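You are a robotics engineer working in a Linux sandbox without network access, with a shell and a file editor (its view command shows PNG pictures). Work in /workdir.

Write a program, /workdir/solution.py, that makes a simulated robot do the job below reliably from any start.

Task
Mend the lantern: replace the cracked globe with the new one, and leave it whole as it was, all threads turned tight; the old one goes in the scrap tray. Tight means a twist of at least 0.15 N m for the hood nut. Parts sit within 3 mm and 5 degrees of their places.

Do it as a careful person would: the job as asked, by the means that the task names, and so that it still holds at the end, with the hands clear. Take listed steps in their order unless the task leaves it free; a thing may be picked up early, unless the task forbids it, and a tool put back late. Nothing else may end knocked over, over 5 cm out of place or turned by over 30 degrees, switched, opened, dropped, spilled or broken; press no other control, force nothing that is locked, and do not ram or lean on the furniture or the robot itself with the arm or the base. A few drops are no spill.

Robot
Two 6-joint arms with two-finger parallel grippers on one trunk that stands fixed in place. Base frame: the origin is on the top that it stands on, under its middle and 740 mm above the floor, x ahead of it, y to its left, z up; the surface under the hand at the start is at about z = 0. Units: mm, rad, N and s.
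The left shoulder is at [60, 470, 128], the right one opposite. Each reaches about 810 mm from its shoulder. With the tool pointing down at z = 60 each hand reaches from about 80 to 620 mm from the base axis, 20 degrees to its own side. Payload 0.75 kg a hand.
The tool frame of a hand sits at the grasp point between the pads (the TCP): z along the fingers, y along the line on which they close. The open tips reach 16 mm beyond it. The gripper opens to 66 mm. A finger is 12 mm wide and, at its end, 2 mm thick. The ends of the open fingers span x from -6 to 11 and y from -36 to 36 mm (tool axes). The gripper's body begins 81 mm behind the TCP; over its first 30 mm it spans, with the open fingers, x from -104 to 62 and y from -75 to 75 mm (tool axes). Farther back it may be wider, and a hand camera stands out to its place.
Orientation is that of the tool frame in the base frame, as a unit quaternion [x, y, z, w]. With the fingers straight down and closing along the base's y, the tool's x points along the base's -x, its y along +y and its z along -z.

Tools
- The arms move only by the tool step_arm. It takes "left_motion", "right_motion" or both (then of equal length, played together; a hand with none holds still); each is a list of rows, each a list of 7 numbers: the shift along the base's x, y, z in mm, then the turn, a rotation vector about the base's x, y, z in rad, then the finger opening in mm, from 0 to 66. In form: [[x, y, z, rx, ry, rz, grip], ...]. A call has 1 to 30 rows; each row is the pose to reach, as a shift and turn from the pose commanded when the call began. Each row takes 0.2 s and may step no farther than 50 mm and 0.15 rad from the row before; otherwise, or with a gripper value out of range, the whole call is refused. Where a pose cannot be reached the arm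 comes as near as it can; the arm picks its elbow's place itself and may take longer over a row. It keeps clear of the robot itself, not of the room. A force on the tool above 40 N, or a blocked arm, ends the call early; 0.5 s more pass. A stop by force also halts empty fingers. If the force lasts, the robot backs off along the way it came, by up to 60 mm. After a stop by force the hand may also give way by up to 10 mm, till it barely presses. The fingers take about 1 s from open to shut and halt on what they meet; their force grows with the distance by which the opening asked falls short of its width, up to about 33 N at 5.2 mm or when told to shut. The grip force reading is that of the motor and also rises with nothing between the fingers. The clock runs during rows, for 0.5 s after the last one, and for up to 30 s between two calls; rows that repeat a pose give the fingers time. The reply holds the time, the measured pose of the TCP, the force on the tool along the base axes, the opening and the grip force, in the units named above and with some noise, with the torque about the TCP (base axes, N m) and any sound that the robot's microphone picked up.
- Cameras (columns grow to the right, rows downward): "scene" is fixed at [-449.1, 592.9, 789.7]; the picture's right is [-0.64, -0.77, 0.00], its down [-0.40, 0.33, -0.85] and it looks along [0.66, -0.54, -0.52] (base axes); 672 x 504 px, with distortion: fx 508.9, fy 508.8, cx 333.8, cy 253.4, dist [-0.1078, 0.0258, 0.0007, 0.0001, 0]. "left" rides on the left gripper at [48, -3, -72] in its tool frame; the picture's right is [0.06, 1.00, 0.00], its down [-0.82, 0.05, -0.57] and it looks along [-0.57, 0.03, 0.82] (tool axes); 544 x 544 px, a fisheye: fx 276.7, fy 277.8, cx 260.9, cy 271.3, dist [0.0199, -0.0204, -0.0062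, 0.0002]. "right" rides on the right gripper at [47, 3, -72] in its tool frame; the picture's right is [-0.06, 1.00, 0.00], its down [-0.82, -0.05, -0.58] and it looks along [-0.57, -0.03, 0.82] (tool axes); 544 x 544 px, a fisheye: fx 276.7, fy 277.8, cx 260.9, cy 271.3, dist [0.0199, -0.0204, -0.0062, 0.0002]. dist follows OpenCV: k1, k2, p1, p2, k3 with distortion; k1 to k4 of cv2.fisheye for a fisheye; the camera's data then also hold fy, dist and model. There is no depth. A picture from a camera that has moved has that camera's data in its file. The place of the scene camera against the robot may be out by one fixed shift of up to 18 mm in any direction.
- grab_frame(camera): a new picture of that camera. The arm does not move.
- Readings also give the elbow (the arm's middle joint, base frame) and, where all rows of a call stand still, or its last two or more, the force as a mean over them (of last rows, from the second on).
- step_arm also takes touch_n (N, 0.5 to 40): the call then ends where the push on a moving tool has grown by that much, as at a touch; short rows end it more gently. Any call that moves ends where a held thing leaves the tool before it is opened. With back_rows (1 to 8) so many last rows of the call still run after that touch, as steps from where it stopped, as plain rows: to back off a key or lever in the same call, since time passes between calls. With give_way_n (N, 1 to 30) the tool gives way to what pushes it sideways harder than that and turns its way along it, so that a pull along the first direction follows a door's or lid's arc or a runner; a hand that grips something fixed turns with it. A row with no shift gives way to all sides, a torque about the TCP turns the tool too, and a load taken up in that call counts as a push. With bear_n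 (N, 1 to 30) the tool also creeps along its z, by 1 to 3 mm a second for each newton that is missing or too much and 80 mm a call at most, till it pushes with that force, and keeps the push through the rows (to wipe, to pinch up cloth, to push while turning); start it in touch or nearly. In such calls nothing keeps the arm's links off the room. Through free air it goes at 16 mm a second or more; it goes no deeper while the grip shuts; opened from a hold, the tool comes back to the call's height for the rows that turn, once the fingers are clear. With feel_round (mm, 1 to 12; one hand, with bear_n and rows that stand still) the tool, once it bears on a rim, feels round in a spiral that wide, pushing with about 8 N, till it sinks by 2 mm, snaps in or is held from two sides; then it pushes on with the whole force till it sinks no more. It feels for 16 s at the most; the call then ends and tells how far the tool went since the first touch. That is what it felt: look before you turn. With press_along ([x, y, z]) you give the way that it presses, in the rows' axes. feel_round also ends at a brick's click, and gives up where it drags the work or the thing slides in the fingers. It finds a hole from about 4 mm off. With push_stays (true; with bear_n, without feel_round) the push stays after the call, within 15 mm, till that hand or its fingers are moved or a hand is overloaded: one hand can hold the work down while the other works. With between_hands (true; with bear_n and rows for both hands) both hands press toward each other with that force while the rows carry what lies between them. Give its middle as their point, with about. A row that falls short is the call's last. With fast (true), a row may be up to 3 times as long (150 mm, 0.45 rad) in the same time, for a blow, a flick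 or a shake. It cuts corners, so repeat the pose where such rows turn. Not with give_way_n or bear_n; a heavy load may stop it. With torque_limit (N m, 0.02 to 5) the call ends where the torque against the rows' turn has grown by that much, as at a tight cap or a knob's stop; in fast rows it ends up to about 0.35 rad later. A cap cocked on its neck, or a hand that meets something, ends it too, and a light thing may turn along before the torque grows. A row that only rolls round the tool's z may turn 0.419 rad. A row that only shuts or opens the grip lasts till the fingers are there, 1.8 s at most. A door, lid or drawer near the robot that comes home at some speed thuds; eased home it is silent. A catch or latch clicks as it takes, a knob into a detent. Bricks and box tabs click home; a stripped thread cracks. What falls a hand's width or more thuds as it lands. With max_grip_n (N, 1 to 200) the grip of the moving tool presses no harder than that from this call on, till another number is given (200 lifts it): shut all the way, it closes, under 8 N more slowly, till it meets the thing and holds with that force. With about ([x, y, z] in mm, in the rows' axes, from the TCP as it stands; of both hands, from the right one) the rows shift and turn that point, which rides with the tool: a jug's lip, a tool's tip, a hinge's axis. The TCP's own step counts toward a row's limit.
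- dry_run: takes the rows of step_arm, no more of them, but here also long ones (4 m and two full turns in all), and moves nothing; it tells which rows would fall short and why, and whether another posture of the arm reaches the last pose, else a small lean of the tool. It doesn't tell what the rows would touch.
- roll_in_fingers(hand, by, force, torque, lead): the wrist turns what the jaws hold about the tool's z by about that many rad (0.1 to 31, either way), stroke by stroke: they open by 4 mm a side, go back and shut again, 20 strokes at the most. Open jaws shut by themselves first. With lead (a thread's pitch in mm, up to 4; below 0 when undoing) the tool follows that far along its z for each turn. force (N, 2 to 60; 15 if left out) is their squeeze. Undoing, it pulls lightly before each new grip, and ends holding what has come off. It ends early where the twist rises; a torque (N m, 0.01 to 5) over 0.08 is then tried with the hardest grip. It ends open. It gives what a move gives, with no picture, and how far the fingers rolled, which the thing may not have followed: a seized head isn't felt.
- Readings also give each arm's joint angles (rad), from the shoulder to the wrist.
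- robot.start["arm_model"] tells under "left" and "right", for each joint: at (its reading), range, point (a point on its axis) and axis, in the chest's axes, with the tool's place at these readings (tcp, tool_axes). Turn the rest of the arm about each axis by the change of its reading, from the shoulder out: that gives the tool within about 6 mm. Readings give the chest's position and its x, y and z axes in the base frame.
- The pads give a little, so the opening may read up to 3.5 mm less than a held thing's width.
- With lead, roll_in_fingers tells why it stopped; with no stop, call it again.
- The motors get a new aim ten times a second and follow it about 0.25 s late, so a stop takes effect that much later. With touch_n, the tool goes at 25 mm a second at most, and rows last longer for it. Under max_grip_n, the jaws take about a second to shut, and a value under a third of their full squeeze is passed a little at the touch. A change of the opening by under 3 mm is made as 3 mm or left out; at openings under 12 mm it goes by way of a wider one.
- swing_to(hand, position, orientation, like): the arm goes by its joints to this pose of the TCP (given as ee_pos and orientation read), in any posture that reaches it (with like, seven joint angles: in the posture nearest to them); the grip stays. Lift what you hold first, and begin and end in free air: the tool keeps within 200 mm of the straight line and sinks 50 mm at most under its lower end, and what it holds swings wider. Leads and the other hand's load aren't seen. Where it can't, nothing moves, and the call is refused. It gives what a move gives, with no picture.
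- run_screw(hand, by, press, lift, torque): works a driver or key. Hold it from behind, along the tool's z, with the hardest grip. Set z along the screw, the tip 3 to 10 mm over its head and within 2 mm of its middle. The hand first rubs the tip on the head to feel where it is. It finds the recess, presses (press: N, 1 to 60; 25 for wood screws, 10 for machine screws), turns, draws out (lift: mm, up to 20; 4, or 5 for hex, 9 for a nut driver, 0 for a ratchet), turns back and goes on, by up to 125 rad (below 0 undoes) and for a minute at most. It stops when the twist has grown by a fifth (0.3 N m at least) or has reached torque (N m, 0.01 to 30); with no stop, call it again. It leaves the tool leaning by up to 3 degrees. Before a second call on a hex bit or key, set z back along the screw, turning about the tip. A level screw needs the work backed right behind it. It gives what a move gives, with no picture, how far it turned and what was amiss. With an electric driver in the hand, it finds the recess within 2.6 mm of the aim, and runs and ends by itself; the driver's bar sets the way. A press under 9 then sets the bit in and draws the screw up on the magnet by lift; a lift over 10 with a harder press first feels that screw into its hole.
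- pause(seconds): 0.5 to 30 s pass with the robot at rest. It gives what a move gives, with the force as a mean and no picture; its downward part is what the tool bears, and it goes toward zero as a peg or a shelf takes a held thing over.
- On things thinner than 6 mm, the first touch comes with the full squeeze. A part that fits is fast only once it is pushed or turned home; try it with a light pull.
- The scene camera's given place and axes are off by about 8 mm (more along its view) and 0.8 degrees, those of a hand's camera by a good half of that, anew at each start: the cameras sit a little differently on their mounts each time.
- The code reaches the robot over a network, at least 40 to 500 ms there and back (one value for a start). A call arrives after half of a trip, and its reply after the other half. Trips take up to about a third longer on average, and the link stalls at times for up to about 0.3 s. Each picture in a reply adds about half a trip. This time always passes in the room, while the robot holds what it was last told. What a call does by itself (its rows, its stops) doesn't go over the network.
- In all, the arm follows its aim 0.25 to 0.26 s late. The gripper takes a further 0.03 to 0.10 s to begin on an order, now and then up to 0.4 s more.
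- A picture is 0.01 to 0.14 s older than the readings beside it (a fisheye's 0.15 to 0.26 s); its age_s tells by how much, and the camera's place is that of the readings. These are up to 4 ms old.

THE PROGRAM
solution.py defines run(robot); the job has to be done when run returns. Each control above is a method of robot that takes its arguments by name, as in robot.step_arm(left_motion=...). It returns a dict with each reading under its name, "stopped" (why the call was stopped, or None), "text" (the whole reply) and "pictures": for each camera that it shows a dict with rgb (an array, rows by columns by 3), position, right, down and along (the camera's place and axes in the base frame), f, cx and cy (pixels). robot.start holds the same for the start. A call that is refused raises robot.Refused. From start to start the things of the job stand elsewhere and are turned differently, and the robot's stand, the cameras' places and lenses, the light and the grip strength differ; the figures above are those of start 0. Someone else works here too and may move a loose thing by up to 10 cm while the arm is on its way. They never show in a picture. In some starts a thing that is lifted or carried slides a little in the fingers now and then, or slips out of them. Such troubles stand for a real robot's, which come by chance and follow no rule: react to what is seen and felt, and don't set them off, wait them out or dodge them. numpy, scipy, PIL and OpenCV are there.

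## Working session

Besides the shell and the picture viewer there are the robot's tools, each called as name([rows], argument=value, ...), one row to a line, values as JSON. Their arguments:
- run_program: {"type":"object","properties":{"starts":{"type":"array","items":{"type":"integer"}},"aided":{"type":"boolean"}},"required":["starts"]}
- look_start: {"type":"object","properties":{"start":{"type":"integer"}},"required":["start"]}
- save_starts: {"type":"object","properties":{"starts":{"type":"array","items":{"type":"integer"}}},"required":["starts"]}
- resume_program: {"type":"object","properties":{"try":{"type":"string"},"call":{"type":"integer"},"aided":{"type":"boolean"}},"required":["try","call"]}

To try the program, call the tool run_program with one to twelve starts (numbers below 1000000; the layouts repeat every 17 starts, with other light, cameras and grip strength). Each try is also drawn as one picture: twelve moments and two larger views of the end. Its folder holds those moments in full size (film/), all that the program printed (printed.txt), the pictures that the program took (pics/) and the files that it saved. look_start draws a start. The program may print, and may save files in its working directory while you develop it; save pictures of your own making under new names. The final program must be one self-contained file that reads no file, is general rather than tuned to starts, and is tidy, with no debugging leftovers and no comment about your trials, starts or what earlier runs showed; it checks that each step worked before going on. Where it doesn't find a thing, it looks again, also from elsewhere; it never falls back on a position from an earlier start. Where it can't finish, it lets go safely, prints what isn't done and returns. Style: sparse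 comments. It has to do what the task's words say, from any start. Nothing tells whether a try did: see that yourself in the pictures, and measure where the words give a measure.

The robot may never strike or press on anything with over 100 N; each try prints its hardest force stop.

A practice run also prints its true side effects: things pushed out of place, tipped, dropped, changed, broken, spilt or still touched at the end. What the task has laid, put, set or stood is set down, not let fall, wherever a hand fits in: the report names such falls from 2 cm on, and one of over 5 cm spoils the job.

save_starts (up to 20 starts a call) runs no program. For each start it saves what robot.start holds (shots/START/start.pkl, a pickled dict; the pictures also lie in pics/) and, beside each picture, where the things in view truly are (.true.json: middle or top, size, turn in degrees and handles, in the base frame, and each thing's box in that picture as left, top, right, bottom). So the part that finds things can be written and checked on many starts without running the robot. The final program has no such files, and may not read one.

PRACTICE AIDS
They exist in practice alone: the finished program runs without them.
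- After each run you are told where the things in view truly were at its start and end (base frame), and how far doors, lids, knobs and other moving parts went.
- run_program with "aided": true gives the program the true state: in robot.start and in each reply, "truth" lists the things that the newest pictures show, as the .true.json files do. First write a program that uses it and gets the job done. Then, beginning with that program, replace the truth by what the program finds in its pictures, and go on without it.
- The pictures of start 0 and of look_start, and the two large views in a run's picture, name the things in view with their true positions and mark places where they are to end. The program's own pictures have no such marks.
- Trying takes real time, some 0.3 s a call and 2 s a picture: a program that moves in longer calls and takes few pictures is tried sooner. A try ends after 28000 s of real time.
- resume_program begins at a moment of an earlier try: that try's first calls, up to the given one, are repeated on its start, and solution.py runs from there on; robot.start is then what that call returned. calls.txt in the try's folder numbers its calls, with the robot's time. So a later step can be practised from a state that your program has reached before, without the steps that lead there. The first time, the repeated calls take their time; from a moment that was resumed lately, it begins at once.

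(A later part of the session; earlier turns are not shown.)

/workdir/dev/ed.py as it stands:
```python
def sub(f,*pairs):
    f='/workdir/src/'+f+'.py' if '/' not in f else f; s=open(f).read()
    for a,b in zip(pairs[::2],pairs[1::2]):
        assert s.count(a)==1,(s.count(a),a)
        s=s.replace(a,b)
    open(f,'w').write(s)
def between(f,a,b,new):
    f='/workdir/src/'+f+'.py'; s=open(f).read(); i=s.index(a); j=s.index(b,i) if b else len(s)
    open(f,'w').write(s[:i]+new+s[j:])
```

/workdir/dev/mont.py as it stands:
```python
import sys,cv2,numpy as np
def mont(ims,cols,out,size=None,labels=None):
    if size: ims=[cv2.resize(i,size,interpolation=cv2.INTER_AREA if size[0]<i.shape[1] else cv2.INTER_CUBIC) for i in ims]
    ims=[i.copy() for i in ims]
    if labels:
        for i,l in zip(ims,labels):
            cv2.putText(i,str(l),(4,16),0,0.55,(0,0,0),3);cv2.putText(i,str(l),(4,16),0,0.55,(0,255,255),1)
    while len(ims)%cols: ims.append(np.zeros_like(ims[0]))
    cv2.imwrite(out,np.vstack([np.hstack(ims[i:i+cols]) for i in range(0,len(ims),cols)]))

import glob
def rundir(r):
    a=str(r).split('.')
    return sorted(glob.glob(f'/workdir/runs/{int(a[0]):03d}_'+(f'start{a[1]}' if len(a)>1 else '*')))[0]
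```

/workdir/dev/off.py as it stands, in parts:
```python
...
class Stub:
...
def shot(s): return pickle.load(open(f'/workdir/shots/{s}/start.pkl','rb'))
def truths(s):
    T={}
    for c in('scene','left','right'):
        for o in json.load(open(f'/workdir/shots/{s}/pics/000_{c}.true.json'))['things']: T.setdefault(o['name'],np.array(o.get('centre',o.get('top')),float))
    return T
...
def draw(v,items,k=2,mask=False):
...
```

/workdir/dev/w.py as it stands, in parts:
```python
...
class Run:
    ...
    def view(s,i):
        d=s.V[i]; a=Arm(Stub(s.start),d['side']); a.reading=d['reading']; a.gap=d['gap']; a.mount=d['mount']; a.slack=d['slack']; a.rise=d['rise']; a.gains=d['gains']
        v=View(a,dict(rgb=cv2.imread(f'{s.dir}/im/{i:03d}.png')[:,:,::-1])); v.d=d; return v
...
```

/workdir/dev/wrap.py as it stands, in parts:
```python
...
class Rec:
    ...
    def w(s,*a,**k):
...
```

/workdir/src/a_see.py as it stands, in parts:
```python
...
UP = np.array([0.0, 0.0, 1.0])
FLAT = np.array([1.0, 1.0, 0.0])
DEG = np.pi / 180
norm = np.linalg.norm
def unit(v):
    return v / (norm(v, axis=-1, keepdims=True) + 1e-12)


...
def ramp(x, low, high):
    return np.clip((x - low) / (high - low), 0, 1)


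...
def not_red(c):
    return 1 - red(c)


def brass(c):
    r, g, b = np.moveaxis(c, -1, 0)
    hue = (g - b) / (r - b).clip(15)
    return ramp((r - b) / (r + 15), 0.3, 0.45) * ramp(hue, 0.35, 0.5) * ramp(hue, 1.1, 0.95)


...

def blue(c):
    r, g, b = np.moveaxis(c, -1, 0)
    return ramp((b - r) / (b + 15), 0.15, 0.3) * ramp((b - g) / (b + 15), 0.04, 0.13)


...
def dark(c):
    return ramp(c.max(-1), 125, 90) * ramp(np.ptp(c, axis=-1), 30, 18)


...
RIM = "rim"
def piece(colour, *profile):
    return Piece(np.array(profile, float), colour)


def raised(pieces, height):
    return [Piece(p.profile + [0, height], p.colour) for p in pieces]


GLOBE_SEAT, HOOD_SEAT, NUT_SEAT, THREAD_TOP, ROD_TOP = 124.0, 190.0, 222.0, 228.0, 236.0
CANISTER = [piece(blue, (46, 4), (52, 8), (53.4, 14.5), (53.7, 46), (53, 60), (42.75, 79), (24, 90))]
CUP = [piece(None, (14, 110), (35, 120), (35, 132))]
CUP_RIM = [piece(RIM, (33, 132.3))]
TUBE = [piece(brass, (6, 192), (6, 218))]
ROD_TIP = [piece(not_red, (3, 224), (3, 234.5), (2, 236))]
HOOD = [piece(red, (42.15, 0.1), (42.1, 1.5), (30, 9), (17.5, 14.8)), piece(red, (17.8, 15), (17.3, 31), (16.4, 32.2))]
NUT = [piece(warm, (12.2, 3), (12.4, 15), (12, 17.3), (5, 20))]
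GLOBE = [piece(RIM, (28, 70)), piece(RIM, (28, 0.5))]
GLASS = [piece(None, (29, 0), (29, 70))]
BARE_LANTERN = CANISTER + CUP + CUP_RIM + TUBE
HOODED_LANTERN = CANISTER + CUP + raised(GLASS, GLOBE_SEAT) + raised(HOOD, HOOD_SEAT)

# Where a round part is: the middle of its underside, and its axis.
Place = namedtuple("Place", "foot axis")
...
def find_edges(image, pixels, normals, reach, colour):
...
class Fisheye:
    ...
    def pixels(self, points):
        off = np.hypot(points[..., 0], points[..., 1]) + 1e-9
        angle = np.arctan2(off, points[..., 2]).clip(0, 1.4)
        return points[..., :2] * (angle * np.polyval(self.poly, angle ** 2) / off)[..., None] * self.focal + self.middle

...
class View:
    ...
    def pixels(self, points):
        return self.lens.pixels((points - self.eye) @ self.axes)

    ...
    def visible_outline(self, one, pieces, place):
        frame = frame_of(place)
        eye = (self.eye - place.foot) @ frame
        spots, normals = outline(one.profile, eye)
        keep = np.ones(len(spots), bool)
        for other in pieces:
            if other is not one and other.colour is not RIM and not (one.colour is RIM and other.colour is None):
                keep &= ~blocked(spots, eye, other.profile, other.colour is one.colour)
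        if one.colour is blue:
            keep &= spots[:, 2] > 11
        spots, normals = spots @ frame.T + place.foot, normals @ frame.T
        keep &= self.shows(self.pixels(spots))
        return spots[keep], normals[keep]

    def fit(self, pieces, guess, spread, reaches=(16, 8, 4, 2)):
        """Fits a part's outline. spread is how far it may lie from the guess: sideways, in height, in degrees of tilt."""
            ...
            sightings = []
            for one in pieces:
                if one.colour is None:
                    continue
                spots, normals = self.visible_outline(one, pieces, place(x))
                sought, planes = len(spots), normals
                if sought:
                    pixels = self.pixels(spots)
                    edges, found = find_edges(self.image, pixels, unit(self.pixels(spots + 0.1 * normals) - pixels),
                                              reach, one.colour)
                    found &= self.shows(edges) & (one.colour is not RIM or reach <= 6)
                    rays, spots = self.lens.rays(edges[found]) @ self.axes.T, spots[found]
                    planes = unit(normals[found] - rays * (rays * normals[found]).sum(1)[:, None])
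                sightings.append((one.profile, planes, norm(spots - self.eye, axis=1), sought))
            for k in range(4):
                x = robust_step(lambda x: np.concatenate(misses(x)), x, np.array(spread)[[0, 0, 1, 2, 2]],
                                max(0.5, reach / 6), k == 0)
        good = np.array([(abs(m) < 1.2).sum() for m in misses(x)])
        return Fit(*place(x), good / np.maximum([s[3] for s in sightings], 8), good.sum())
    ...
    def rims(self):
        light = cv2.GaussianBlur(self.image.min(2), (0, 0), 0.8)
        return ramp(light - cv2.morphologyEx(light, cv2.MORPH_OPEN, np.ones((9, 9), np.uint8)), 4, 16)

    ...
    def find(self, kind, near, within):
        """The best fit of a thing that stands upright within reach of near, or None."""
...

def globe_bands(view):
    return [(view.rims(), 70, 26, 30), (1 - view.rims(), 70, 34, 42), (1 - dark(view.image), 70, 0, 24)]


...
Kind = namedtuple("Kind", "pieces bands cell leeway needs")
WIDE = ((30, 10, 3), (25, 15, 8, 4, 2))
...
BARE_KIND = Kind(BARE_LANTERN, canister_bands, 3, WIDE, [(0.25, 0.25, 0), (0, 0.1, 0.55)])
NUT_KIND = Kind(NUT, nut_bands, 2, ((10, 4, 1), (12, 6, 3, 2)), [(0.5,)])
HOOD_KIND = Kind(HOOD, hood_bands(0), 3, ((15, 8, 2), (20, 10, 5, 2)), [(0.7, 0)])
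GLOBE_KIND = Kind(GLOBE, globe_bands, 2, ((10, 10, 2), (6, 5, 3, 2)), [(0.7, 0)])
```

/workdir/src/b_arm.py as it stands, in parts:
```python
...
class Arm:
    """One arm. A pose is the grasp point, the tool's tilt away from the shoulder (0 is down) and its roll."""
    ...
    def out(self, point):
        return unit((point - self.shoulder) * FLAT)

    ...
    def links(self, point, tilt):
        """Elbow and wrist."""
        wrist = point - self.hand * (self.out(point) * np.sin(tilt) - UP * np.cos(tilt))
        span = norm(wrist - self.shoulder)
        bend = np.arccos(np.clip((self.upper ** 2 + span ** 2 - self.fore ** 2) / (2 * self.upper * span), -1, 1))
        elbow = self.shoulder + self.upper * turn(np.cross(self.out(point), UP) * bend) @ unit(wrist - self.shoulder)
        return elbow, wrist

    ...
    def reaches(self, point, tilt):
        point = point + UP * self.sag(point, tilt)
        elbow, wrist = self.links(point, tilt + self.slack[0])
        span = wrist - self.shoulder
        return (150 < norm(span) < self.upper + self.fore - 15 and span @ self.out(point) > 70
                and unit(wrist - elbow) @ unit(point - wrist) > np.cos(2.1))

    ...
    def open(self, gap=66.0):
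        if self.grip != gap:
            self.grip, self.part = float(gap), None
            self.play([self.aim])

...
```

View /workdir/view/a.png

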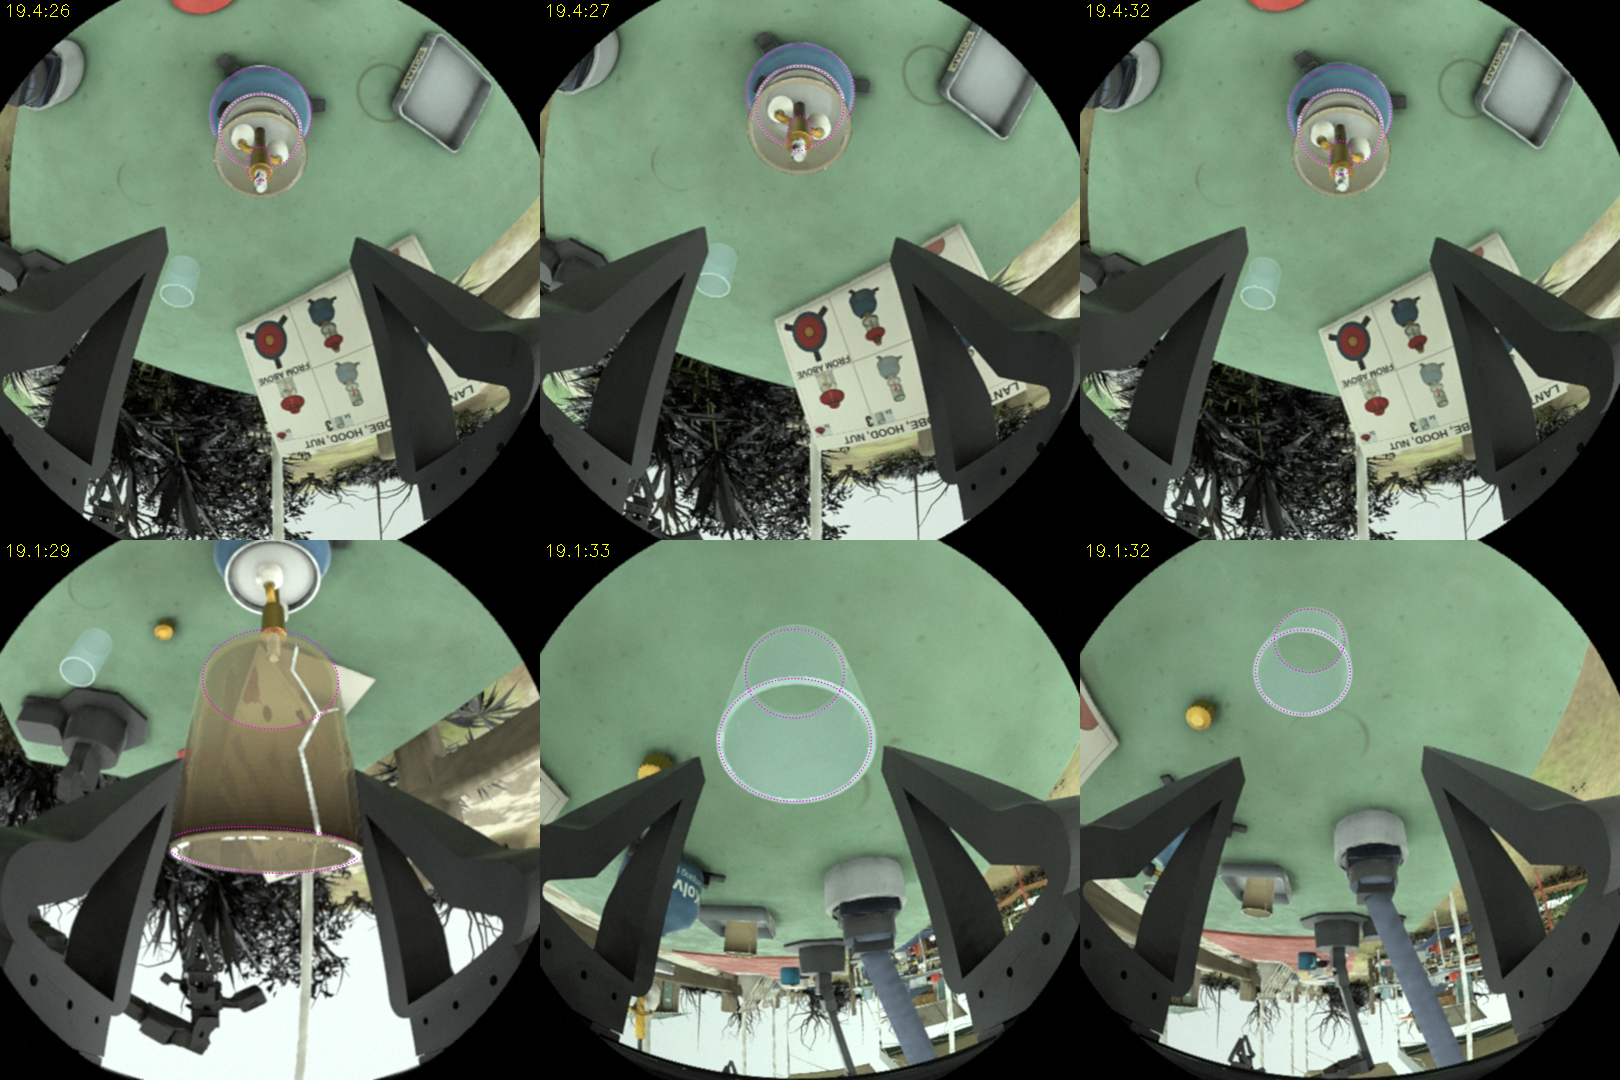

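```bash
cd /workdir; cat > dev/c1.py <<'E'
exec(open('/workdir/dev/w.py').read().split("if __name__")[0])
ims=[]
for r,i in (('19.4',26),('19.1',29),('19.1',27),('19.5',27),('19.1',33),('19.1',31)):
    v=Run(r).view(i); c=cv2.GaussianBlur(v.image,(0,0),1); R,G,B=np.moveaxis(c,-1,0)
    a=ramp((R-G)/(G+15),-0.25,0.15); b=ramp((B-G)/(G+15),-0.3,0.0)
    ims+=[cv2.cvtColor((np.hstack([a,b])*255).astype(np.uint8),cv2.COLOR_GRAY2BGR)]
mont(ims,2,'/workdir/view/a.png',size=(800,400))
E
python3 dev/c1.py
```

```text
(no output)
```

View /workdir/view/a.png

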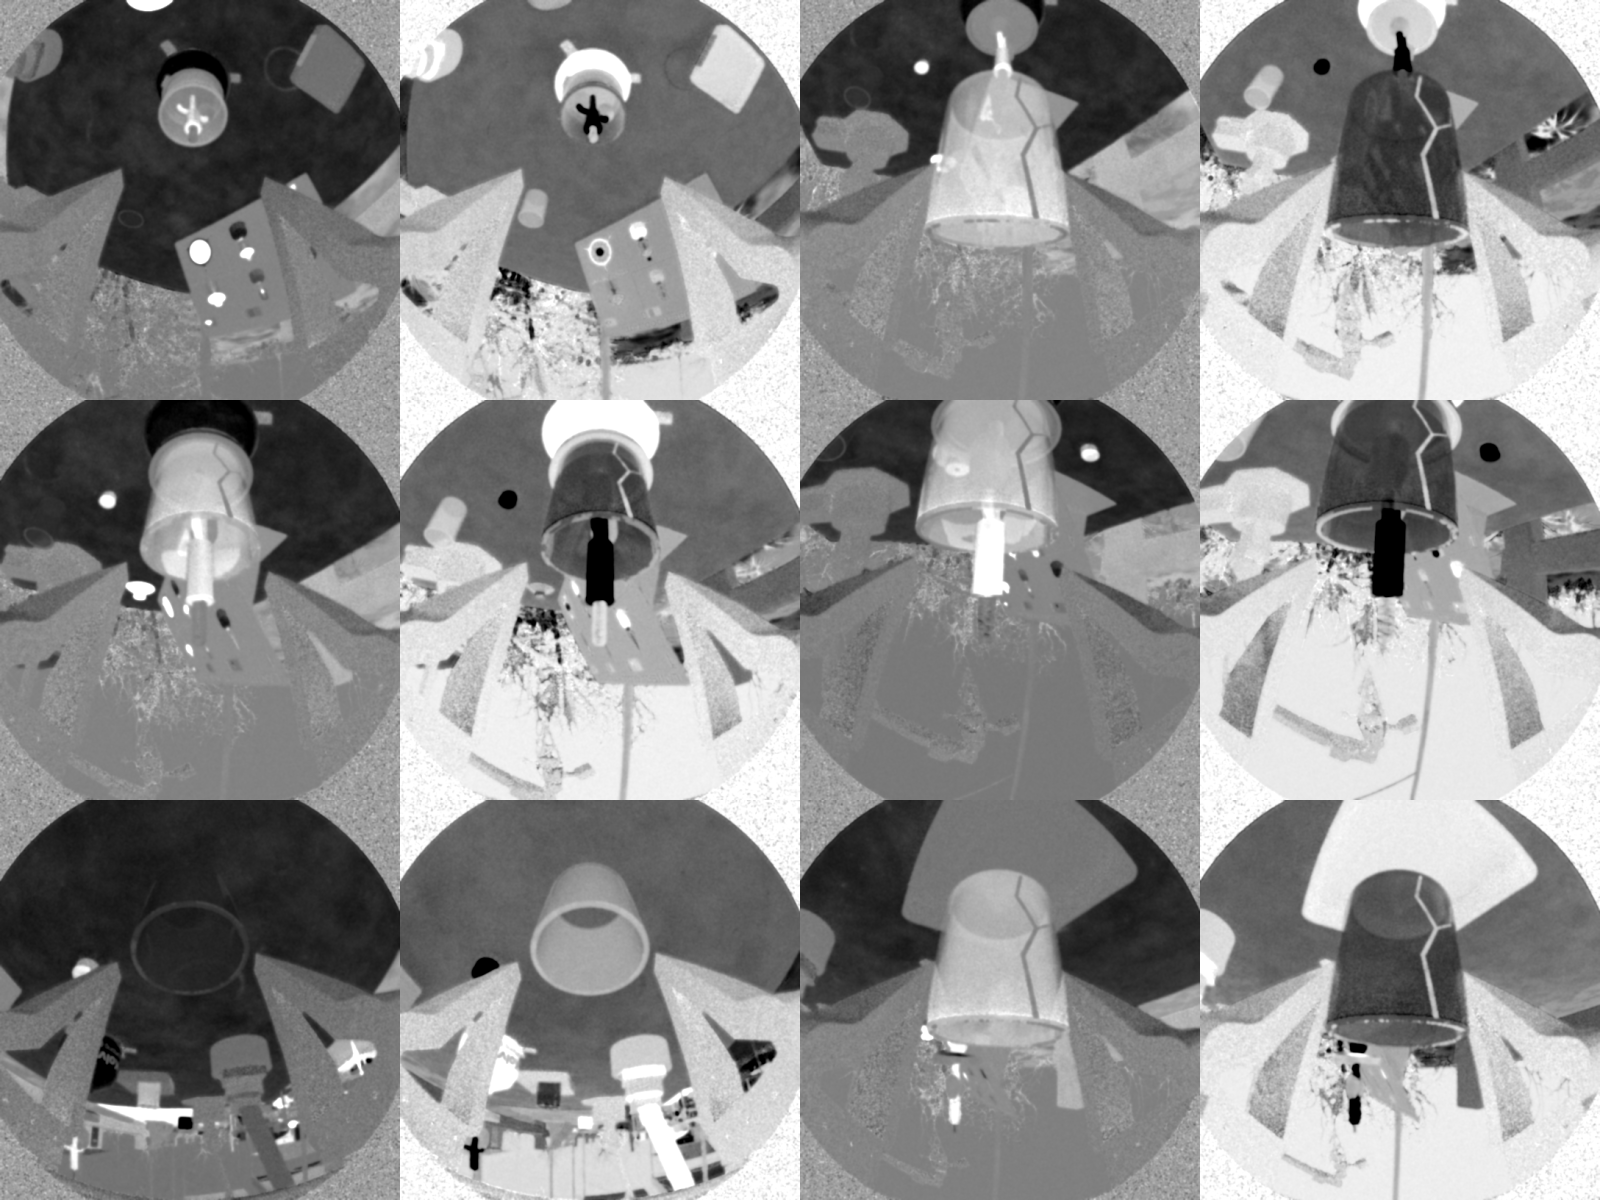

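```bash
cd /workdir; cat > dev/c2.py <<'E'
exec(open('/workdir/dev/off.py').read())
s=shot(0); p=s['pictures']['scene']; im=cv2.resize(p['rgb'][:,:,::-1],None,fx=4,fy=4,interpolation=cv2.INTER_CUBIC)
A=np.column_stack([p[k] for k in('right','down','along')])
def px(P):
    q=(P-np.array(p['position']))@A; u=cv2.projectPoints(q[None],np.zeros(3),np.zeros(3),np.array([[p['f'],0,p['cx']],[0,p['fy'],p['cy']],[0,0,1]]),np.array(p['dist'],float))[0].ravel(); return u,q[2]
for side in('left','right'):
    J=np.array(s['arm_model'][side]['point'],float)+s['chest position']
    for a,b in((1,3),(3,5)):
        for f in np.linspace(0,1,5):
            u,z=px(J[a]+(J[b]-J[a])*f); cv2.circle(im,tuple(((u+.5)*4).astype(int).tolist()),int(30/z*p['f']*4),(0,0,255),1)
cv2.imwrite('/workdir/view/a.png',cv2.resize(im[:1500],None,fx=.6,fy=.6,interpolation=cv2.INTER_AREA))
E
python3 dev/c2.py
```

```text
(no output)
```

View /workdir/view/a.png

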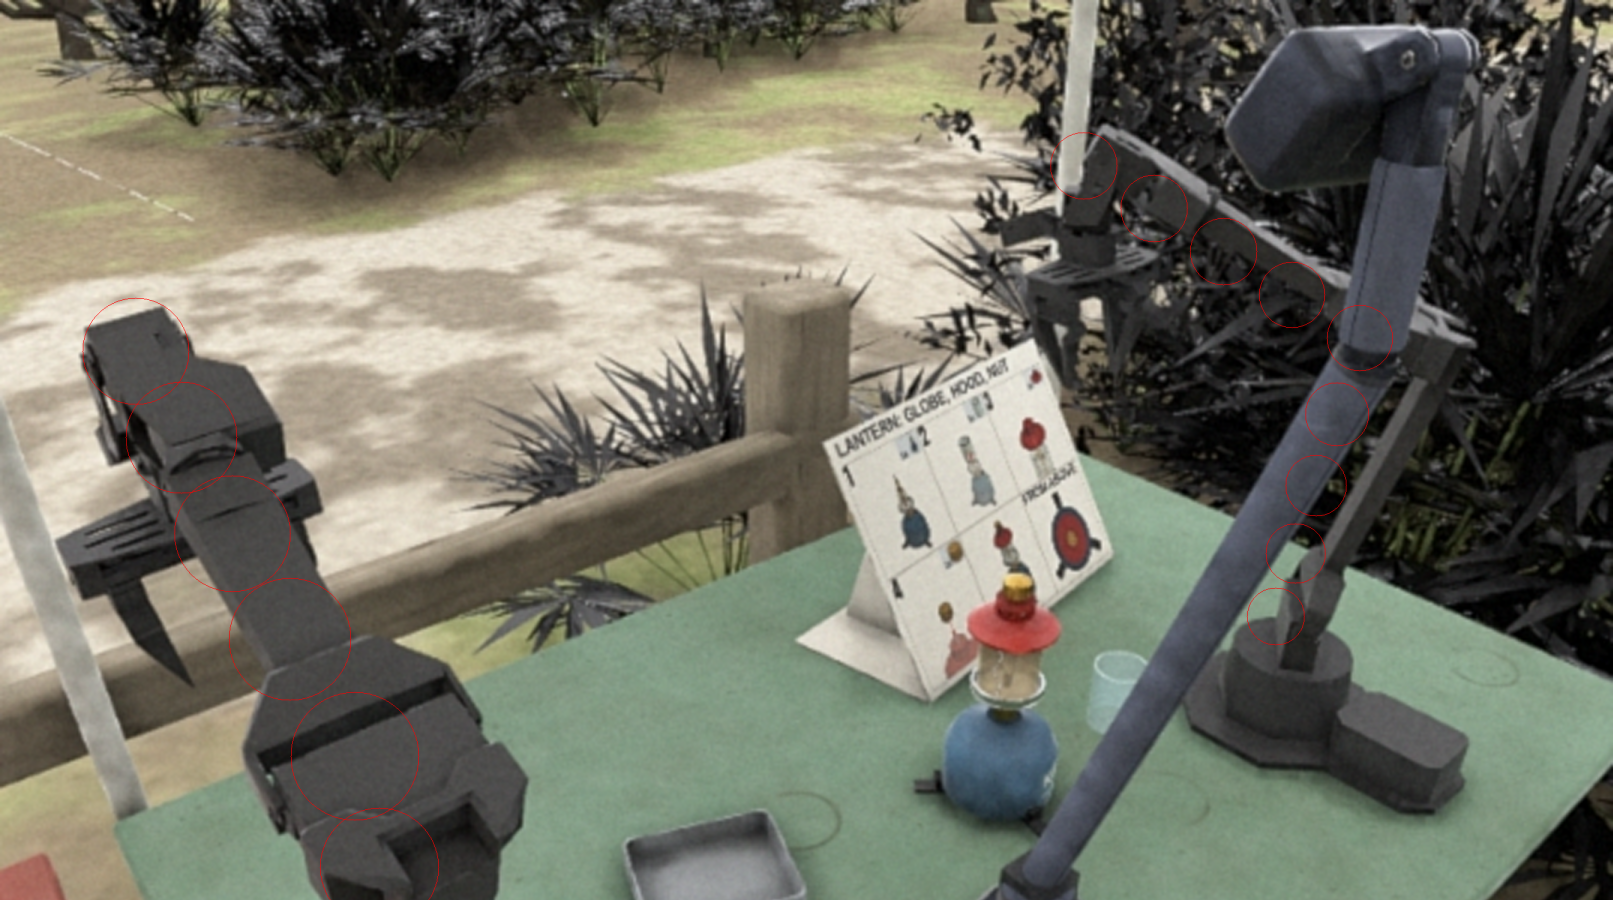

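```bash
cd /workdir; cat > dev/c3.py <<'E'
exec(open('/workdir/dev/off.py').read())
s=shot(0); arms=[Arm(Stub(s),k) for k in('right','left')]
def seg(p,a,b):
    t=np.clip((p-a)@(b-a)/((b-a)@(b-a)),0,1); return norm(a+t*(b-a)-p)
def bend(a,p,t):
    e,w=a.links(p,t); f=w-e; return np.arctan2(f@a.out(p),-f[2])-t
for k in range(17):
    T=truths(k); L=T['cracked globe']*FLAT; tr=T['scrap tray']*FLAT; out=f'{k:2d}'
    for a in arms:
        a.rise=0; rows=[]
        for t in np.arange(0,70,2)*DEG:
            p=tr-a.out(tr)*12+54*UP
            if not(a.reaches(L+302*UP,t) and a.reaches(p,t)): continue
            e,w=a.links(p,t); c=min(seg(L+z*UP,*l) for z in(236,200,130) for l in((a.shoulder,e),(e,w),(w,p)))
            rows.append((t/DEG,c,bend(a,p,t)/DEG))
        if rows:
            b=max(rows,key=lambda r:min(r[1],70)-0.2*r[0]); out+=f' | {a.side[0]} least t{rows[0][0]:3.0f} c{rows[0][1]:4.0f} b{rows[0][2]:4.0f} best t{b[0]:3.0f} c{b[1]:4.0f} b{b[2]:4.0f}'
        else: out+=' | '+' '*46
    print(out)
E
python3 dev/c3.py
```

```text
 0 | r least t 20 c  32 b  64 best t 30 c  45 b  45 | l least t 44 c 321 b  -6 best t 44 c 321 b  -6
 1 | r least t 18 c  93 b  68 best t 18 c  93 b  68 | l least t 28 c 235 b  19 best t 28 c 235 b  19
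 2 | r least t  0 c  86 b  78 best t  0 c  86 b  78 | l least t 56 c 219 b -19 best t 56 c 219 b -19
 3 | r least t 30 c 115 b  55 best t 30 c 115 b  55 | l least t 28 c 265 b  19 best t 28 c 265 b  19
 4 |                                                | l least t 18 c 270 b  40 best t 18 c 270 b  40
 5 | r least t  4 c  52 b  82 best t 16 c  64 b  59 | l least t 48 c 244 b  -8 best t 48 c 244 b  -8
 6 | r least t  0 c 120 b  78 best t  0 c 120 b  78 | l least t 68 c 294 b -45 best t 68 c 294 b -45
 7 | r least t  0 c  52 b  84 best t 12 c  70 b  62 | l least t 46 c 266 b  -8 best t 46 c 266 b  -8
 8 | r least t  0 c  81 b  72 best t  0 c  81 b  72 | l least t 52 c 225 b -14 best t 52 c 225 b -14
 9 | r least t  6 c  61 b  80 best t 16 c  69 b  60 | l least t 32 c 238 b  17 best t 32 c 238 b  17
10 | r least t 40 c  13 b  42 best t 66 c  29 b  -6 | l least t 22 c 266 b  28 best t 22 c 266 b  28
11 | r least t  0 c 133 b  78 best t  0 c 133 b  78 | l least t 64 c 304 b -41 best t 64 c 304 b -41
12 | r least t 20 c  60 b  64 best t 20 c  60 b  64 | l least t 30 c 227 b  17 best t 30 c 227 b  17
13 | r least t 20 c  37 b  65 best t 24 c  38 b  57 | l least t 24 c 243 b  25 best t 24 c 243 b  25
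14 | r least t 30 c  24 b  54 best t 60 c  37 b  -1 | l least t 20 c 229 b  31 best t 20 c 229 b  31
15 | r least t  8 c  81 b  79 best t  8 c  81 b  79 | l least t 50 c 262 b -13 best t 50 c 262 b -13
16 | r least t 12 c 134 b  73 best t 12 c 134 b  73 | l least t 30 c 264 b  16 best t 30 c 264 b  16
```

```bash
cd /workdir; grep -h "find_tray" runs/019_start{4,5,6}/trace.txt | cut -c1-110; python3 dev/w.py 3,500 19.5:29,2,3,4,5 19.1:30
```

```text
   7.8  find_tray v0 (0.31,[ 584. -314.    0.]) true [466.0, 257.0, 14.0] tilt 0
   7.8  find_tray v1 (0.53,[484. 242.   0.]) true [466.0, 257.0, 14.0] tilt 0
   7.8  find_tray v2 (0.18,[ 596. -206.    0.]) true [466.0, 257.0, 14.0] tilt 0
  26.7  find_tray v3 (0.84,[460. 258.   0.]) true [466.0, 257.0, 4.0] tilt None
  26.7  find_tray v4 (0.85,[460. 262.   0.]) true [466.0, 257.0, 4.0] tilt None
  26.7  find_tray v5 (0.70,[468. 266.   0.]) true [466.0, 257.0, 4.0] tilt None
   7.6  find_tray v0 (0.31,[ 440. -330.    0.]) true [287.0, 79.0, 4.0] tilt None
   7.6  find_tray v1 (0.35,[ 432. -350.    0.]) true [287.0, 79.0, 4.0] tilt None
   7.6  find_tray v2 (0.67,[272.  82.   0.]) true [287.0, 79.0, 4.0] tilt None
  22.9  find_tray v3 (0.68,[324.  70.   0.]) true [287.0, 79.0, 14.0] tilt 0
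  22.9  find_tray v4 (0.84,[312.  74.   0.]) true [287.0, 79.0, 14.0] tilt 0
  22.9  find_tray v5 (0.81,[300.  86.   0.]) true [287.0, 79.0, 14.0] tilt 0
 301.5  find_tray v29 (0.33,[284.  74.   0.]) true [287.0, 79.0, 14.0] tilt 0
   7.5  find_tray v0 (0.50,[204.  70.   0.]) true [216.0, 54.0, 14.0] tilt 0
   7.5  find_tray v1 (0.29,[536. -30.   0.]) true [216.0, 54.0, 14.0] tilt 0
   7.5  find_tray v2 (0.80,[200.  54.   0.]) true [216.0, 54.0, 14.0] tilt 0
  22.1  find_tray v3 (0.73,[228.  58.   0.]) true [216.0, 54.0, 14.0] tilt 0
  22.1  find_tray v4 (0.86,[224.  54.   0.]) true [216.0, 54.0, 14.0] tilt 0
  22.1  find_tray v5 (0.87,[224.  54.   0.]) true [216.0, 54.0, 14.0] tilt 0
```

View /workdir/view/a.png

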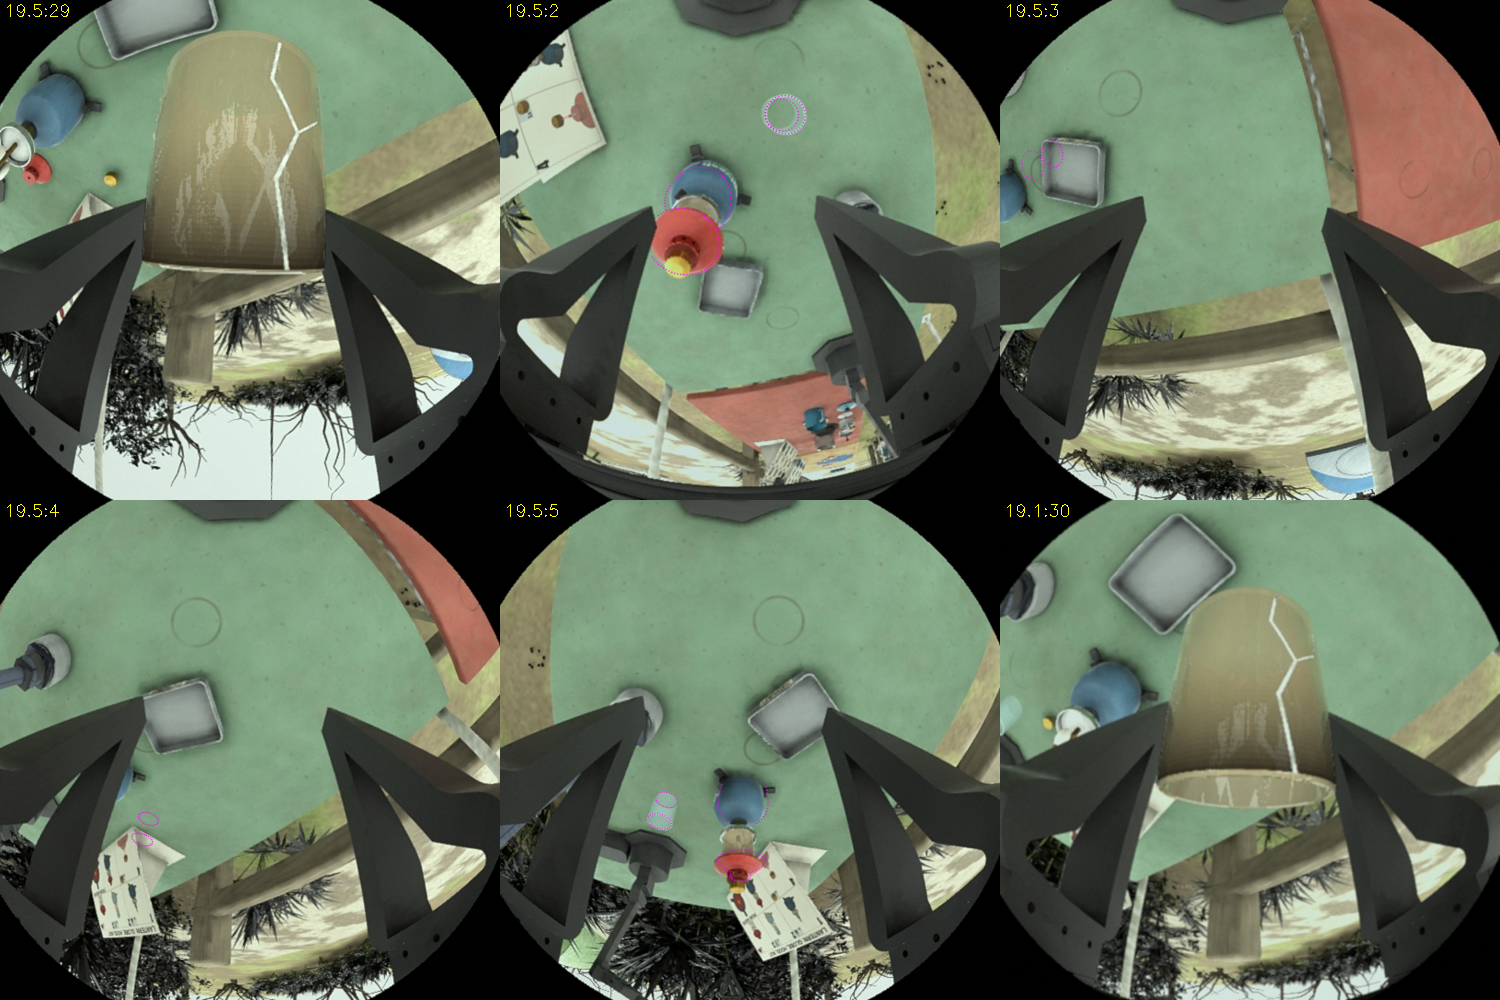

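```bash
cd /workdir; cp -r src dev/src_019; python3 - <<'E'
exec(open('dev/ed.py').read())
sub('a_see',
'''def blue(c):''','''def sooty(c):
    r, g, b = np.moveaxis(c, -1, 0)
    return ramp((r - b) / (r + 15), 0.04, 0.19)


def glassy(c):
    r, g, b = np.moveaxis(c, -1, 0)
    return ramp((b - g) / (g + 15), -0.175, -0.11)


def blue(c):''',
'''ROD_TIP = [piece(not_red, (3, 224), (3, 234.5), (2, 236))]
''','',
'''GLOBE = [piece(RIM, (28, 70)), piece(RIM, (28, 0.5))]
GLASS = [piece(None, (29, 0), (29, 70))]
BARE_LANTERN = CANISTER + CUP + CUP_RIM + TUBE
HOODED_LANTERN = CANISTER + CUP + raised(GLASS, GLOBE_SEAT) + raised(HOOD, HOOD_SEAT)
''','''GLOBE_RIM = [piece(RIM, (28, 70))]
GLASS, SOOTY_GLASS, CLEAR_GLASS = ([piece(colour, (29, 0), (29, 70))] for colour in (None, sooty, glassy))
CLEAR_GLOBE = CLEAR_GLASS + GLOBE_RIM
BARE_LANTERN = CANISTER + CUP + CUP_RIM + TUBE
SOOTY_LANTERN = BARE_LANTERN + raised(SOOTY_GLASS, GLOBE_SEAT)
GLAZED_LANTERN = BARE_LANTERN + raised(GLOBE_RIM, GLOBE_SEAT)
HOODED_LANTERN = CANISTER + CUP + raised(GLASS, GLOBE_SEAT) + raised(HOOD, HOOD_SEAT)
''',
'''            if other is not one and other.colour is not RIM and not (one.colour is RIM and other.colour is None):
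''','''            if other is not one and other.colour is not RIM and not (one.colour is RIM and other.colour in (None, glassy)):
''',
'''                    edges, found = find_edges(self.image, pixels, unit(self.pixels(spots + 0.1 * normals) - pixels),
                                              reach, one.colour)
''','''                    across = unit(self.pixels(spots + 0.1 * normals) - pixels)
                    if one.colour is RIM:
                        across *= np.clip(160 / norm(spots - self.eye, axis=1), 1, 3)[:, None]
                    edges, found = find_edges(self.image, pixels, across, reach, one.colour)
''',
'''def globe_bands(view):
    return [(view.rims(), 70, 26, 30), (1 - view.rims(), 70, 34, 42), (1 - dark(view.image), 70, 0, 24)]
''','''def clear_bands(view):
    return [(view.rims(), 70, 26, 30), (1 - view.rims(), 70, 34, 42), (1 - dark(view.image), 70, 0, 24)]


def sooty_bands(view):
    return [(sooty(view.image) * (1 - brass(view.image)) * not_red(view.image), 60, 18, 28), (1 - sooty(view.image), 45, 50, 65)]
''',
'''NUT_KIND =''','''SOOTY_KIND = Kind(SOOTY_LANTERN, canister_bands, 3, WIDE, [(0.25, 0, 0, 0.5), (0, 0, 0.5, 0.5)])
GLAZED_KIND = Kind(GLAZED_LANTERN, canister_bands, 3, WIDE, [(0.25, 0, 0, 0.5), (0, 0, 0.5, 0.5)])
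NUT_KIND =''',
'''GLOBE_KIND = Kind(GLOBE, globe_bands, 2, ((10, 10, 2), (6, 5, 3, 2)), [(0.7, 0)])''',
'''OLD_KIND = Kind(SOOTY_GLASS, sooty_bands, 2, ((12, 8, 2), (16, 8, 4, 2)), [(0.65,)])
NEW_KIND = Kind(CLEAR_GLOBE, clear_bands, 2, ((10, 8, 2), (10, 6, 5, 3, 2)), [(0.3, 0.7), (0.6, 0.4)])''')
E
cat > dev/c4.py <<'E'
exec(open('/workdir/dev/off.py').read()); GLOBE_KIND=NEW_KIND
exec(open('/workdir/dev/w.py').read().split("if __name__")[0].split('\n',1)[1])
ims=[]
for r,idx,kind,nm in (('19.4',(26,27,29,32),SOOTY_KIND,'cracked globe'),('19.1',(24,25,26,27,28),SOOTY_KIND,'cracked globe'),('19.5',(24,26,27),SOOTY_KIND,'cracked globe'),('19.1',(0,1,2,32,33,35),NEW_KIND,'new globe'),('19.5',(1,2,5),NEW_KIND,'new globe'),('19.4',(0,1,2),NEW_KIND,'new globe')):
    R=Run(r)
    for i in idx:
        v=R.view(i); t=v.d['truth'].get(nm,[[0,0,0]])[0]; f=v.find(kind,np.array(t,float)*FLAT+[4,-3,0],130)
        print(r,i,t,f and (f.foot.round(1),(f.axis[:2]/DEG).round(1),f.shares.round(2),f.count))
        if (r,i) in(('19.4',27),('19.1',27),('19.1',33),('19.5',27)) and f: ims.append(draw(v,[(kind.pieces,f)]))
for r,i in (('19.1',29),('19.1',31),('19.5',28),('19.5',29)):
    v=Run(r).view(i); h=v.d['held'][1]; g=Place(v.tcp+v.tool@h[0],v.tool@h[1]); f=v.fit(SOOTY_GLASS,g,(3,3,3),(10,6,4,2))
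    print(r,i,(f.foot-g.foot).round(1),((f.axis-g.axis)/DEG).round(1),f.shares.round(2))
    if i in(29,31) and r=='19.1': ims.append(draw(v,[(SOOTY_GLASS,f)]))
mont(ims,3,'/workdir/view/a.png',size=(520,520))
E
python3 dev/c4.py
```

```text
19.4 26 [292.0, 71.0, 159.0] (array([290.1,  78.8,  -4.3]), array([-0.1, -1.3]), array([0.33, 0.94, 0.37, 0.76]), np.int64(108))
19.4 27 [292.0, 71.0, 159.0] (array([296. ,  65.9,   4.2]), array([-1.2,  1.7]), array([0.33, 1.  , 0.42, 0.91]), np.int64(125))
19.4 29 [292.0, 71.0, 159.0] (array([295.6,  66.6,   5. ]), array([-1.3,  1.4]), array([0.4 , 0.97, 0.53, 0.93]), np.int64(132))
19.4 32 [292.0, 71.0, 159.0] (array([294.2,  67.5,   1.8]), array([-1. ,  1.3]), array([0.36, 1.  , 0.26, 0.79]), np.int64(114))
19.1 24 [250.0, -51.0, 159.0] (array([257.6, -51.7,  -3.6]), array([0.6, 1.7]), array([0.6 , 1.  , 0.79, 0.63]), np.int64(103))
19.1 25 [250.0, -51.0, 159.0] (array([255.2, -46.3,   0.9]), array([0.1, 0.5]), array([0.59, 1.  , 0.8 , 0.77]), np.int64(112))
19.1 26 [250.0, -51.0, 159.0] (array([260. , -61.1,   2.3]), array([-2. ,  5.4]), array([0.09, 0.5 , 0.73, 0.51]), np.int64(128))
19.1 27 [250.0, -51.0, 159.0] None
19.1 28 [250.0, -51.0, 159.0] None
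19.5 24 [242.0, -139.0, 159.0] None
19.5 26 [242.0, -139.0, 159.0] (array([ 237.1, -158.5,    2.1]), array([0.8, 6.1]), array([0.  , 0.35, 0.7 , 0.5 ]), np.int64(108))
19.5 27 [242.0, -139.0, 159.0] (array([ 242. , -155.1,   -1.2]), array([-0.8,  5.1]), array([0.25, 0.42, 0.  , 0.62]), np.int64(81))
19.1 0 [60.0, -262.0, 35.0] None
19.1 1 [60.0, -262.0, 35.0] (array([  59.2, -255.6,    5.8]), array([ 0. , -0.7]), array([0.95, 1.  ]), np.int64(76))
19.1 2 [60.0, -262.0, 35.0] (array([  51.5, -263.1,    3.3]), array([5.4, 4.2]), array([0.93, 1.  ]), np.int64(77))
19.1 32 [60.0, -262.0, 35.0] (array([  64.1, -262.8,   -3.7]), array([-0.1,  0.5]), array([0.9, 1. ]), np.int64(171))
19.1 33 [60.0, -262.0, 35.0] (array([  63.2, -263.7,   -2.9]), array([-0.5,  0. ]), array([0.79, 0.94]), np.int64(251))
19.1 35 [60.0, -262.0, 35.0] (array([  63.5, -263.8,   -3. ]), array([-0.6,  0.2]), array([0.92, 0.93]), np.int64(270))
19.5 1 [82.0, -221.0, 35.0] (array([  68.5, -217.3,    5.2]), array([1.4, 0.3]), array([1., 1.]), np.int64(78))
19.5 2 [82.0, -221.0, 35.0] (array([  68.5, -219.6,    2. ]), array([1. , 0.8]), array([1., 1.]), np.int64(81))
19.5 5 [82.0, -221.0, 35.0] (array([ 127.3, -234.9,    4.9]), array([0.1, 1.2]), array([1.  , 0.88]), np.int64(56))
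19.4 0 [328.0, -231.0, 35.0] (array([ 335.4, -229.5,   -2.3]), array([-1.1,  0.2]), array([1., 1.]), np.int64(79))
19.4 1 [328.0, -231.0, 35.0] (array([ 332. , -231.7,    0.5]), array([-1. , -0.1]), array([0.89, 1.  ]), np.int64(77))
19.4 2 [328.0, -231.0, 35.0] (array([ 330.1, -232.8,    0.9]), array([-0.9, -1.1]), array([0.95, 1.  ]), np.int64(75))
19.1 29 [ 1.5 -3.5  0.7] [-1.3  2.3 -0. ] [0.69]
19.1 31 [ 1.4 -2.7  1.2] [-0.   0.9 -0. ] [0.59]
19.5 28 [-0.2 -1.4  0.2] [ 1.7 -1.  -0.1] [0.56]
19.5 29 [ 1.4 -2.1 -1.3] [-0.7  1.2  0.9] [0.75]
```

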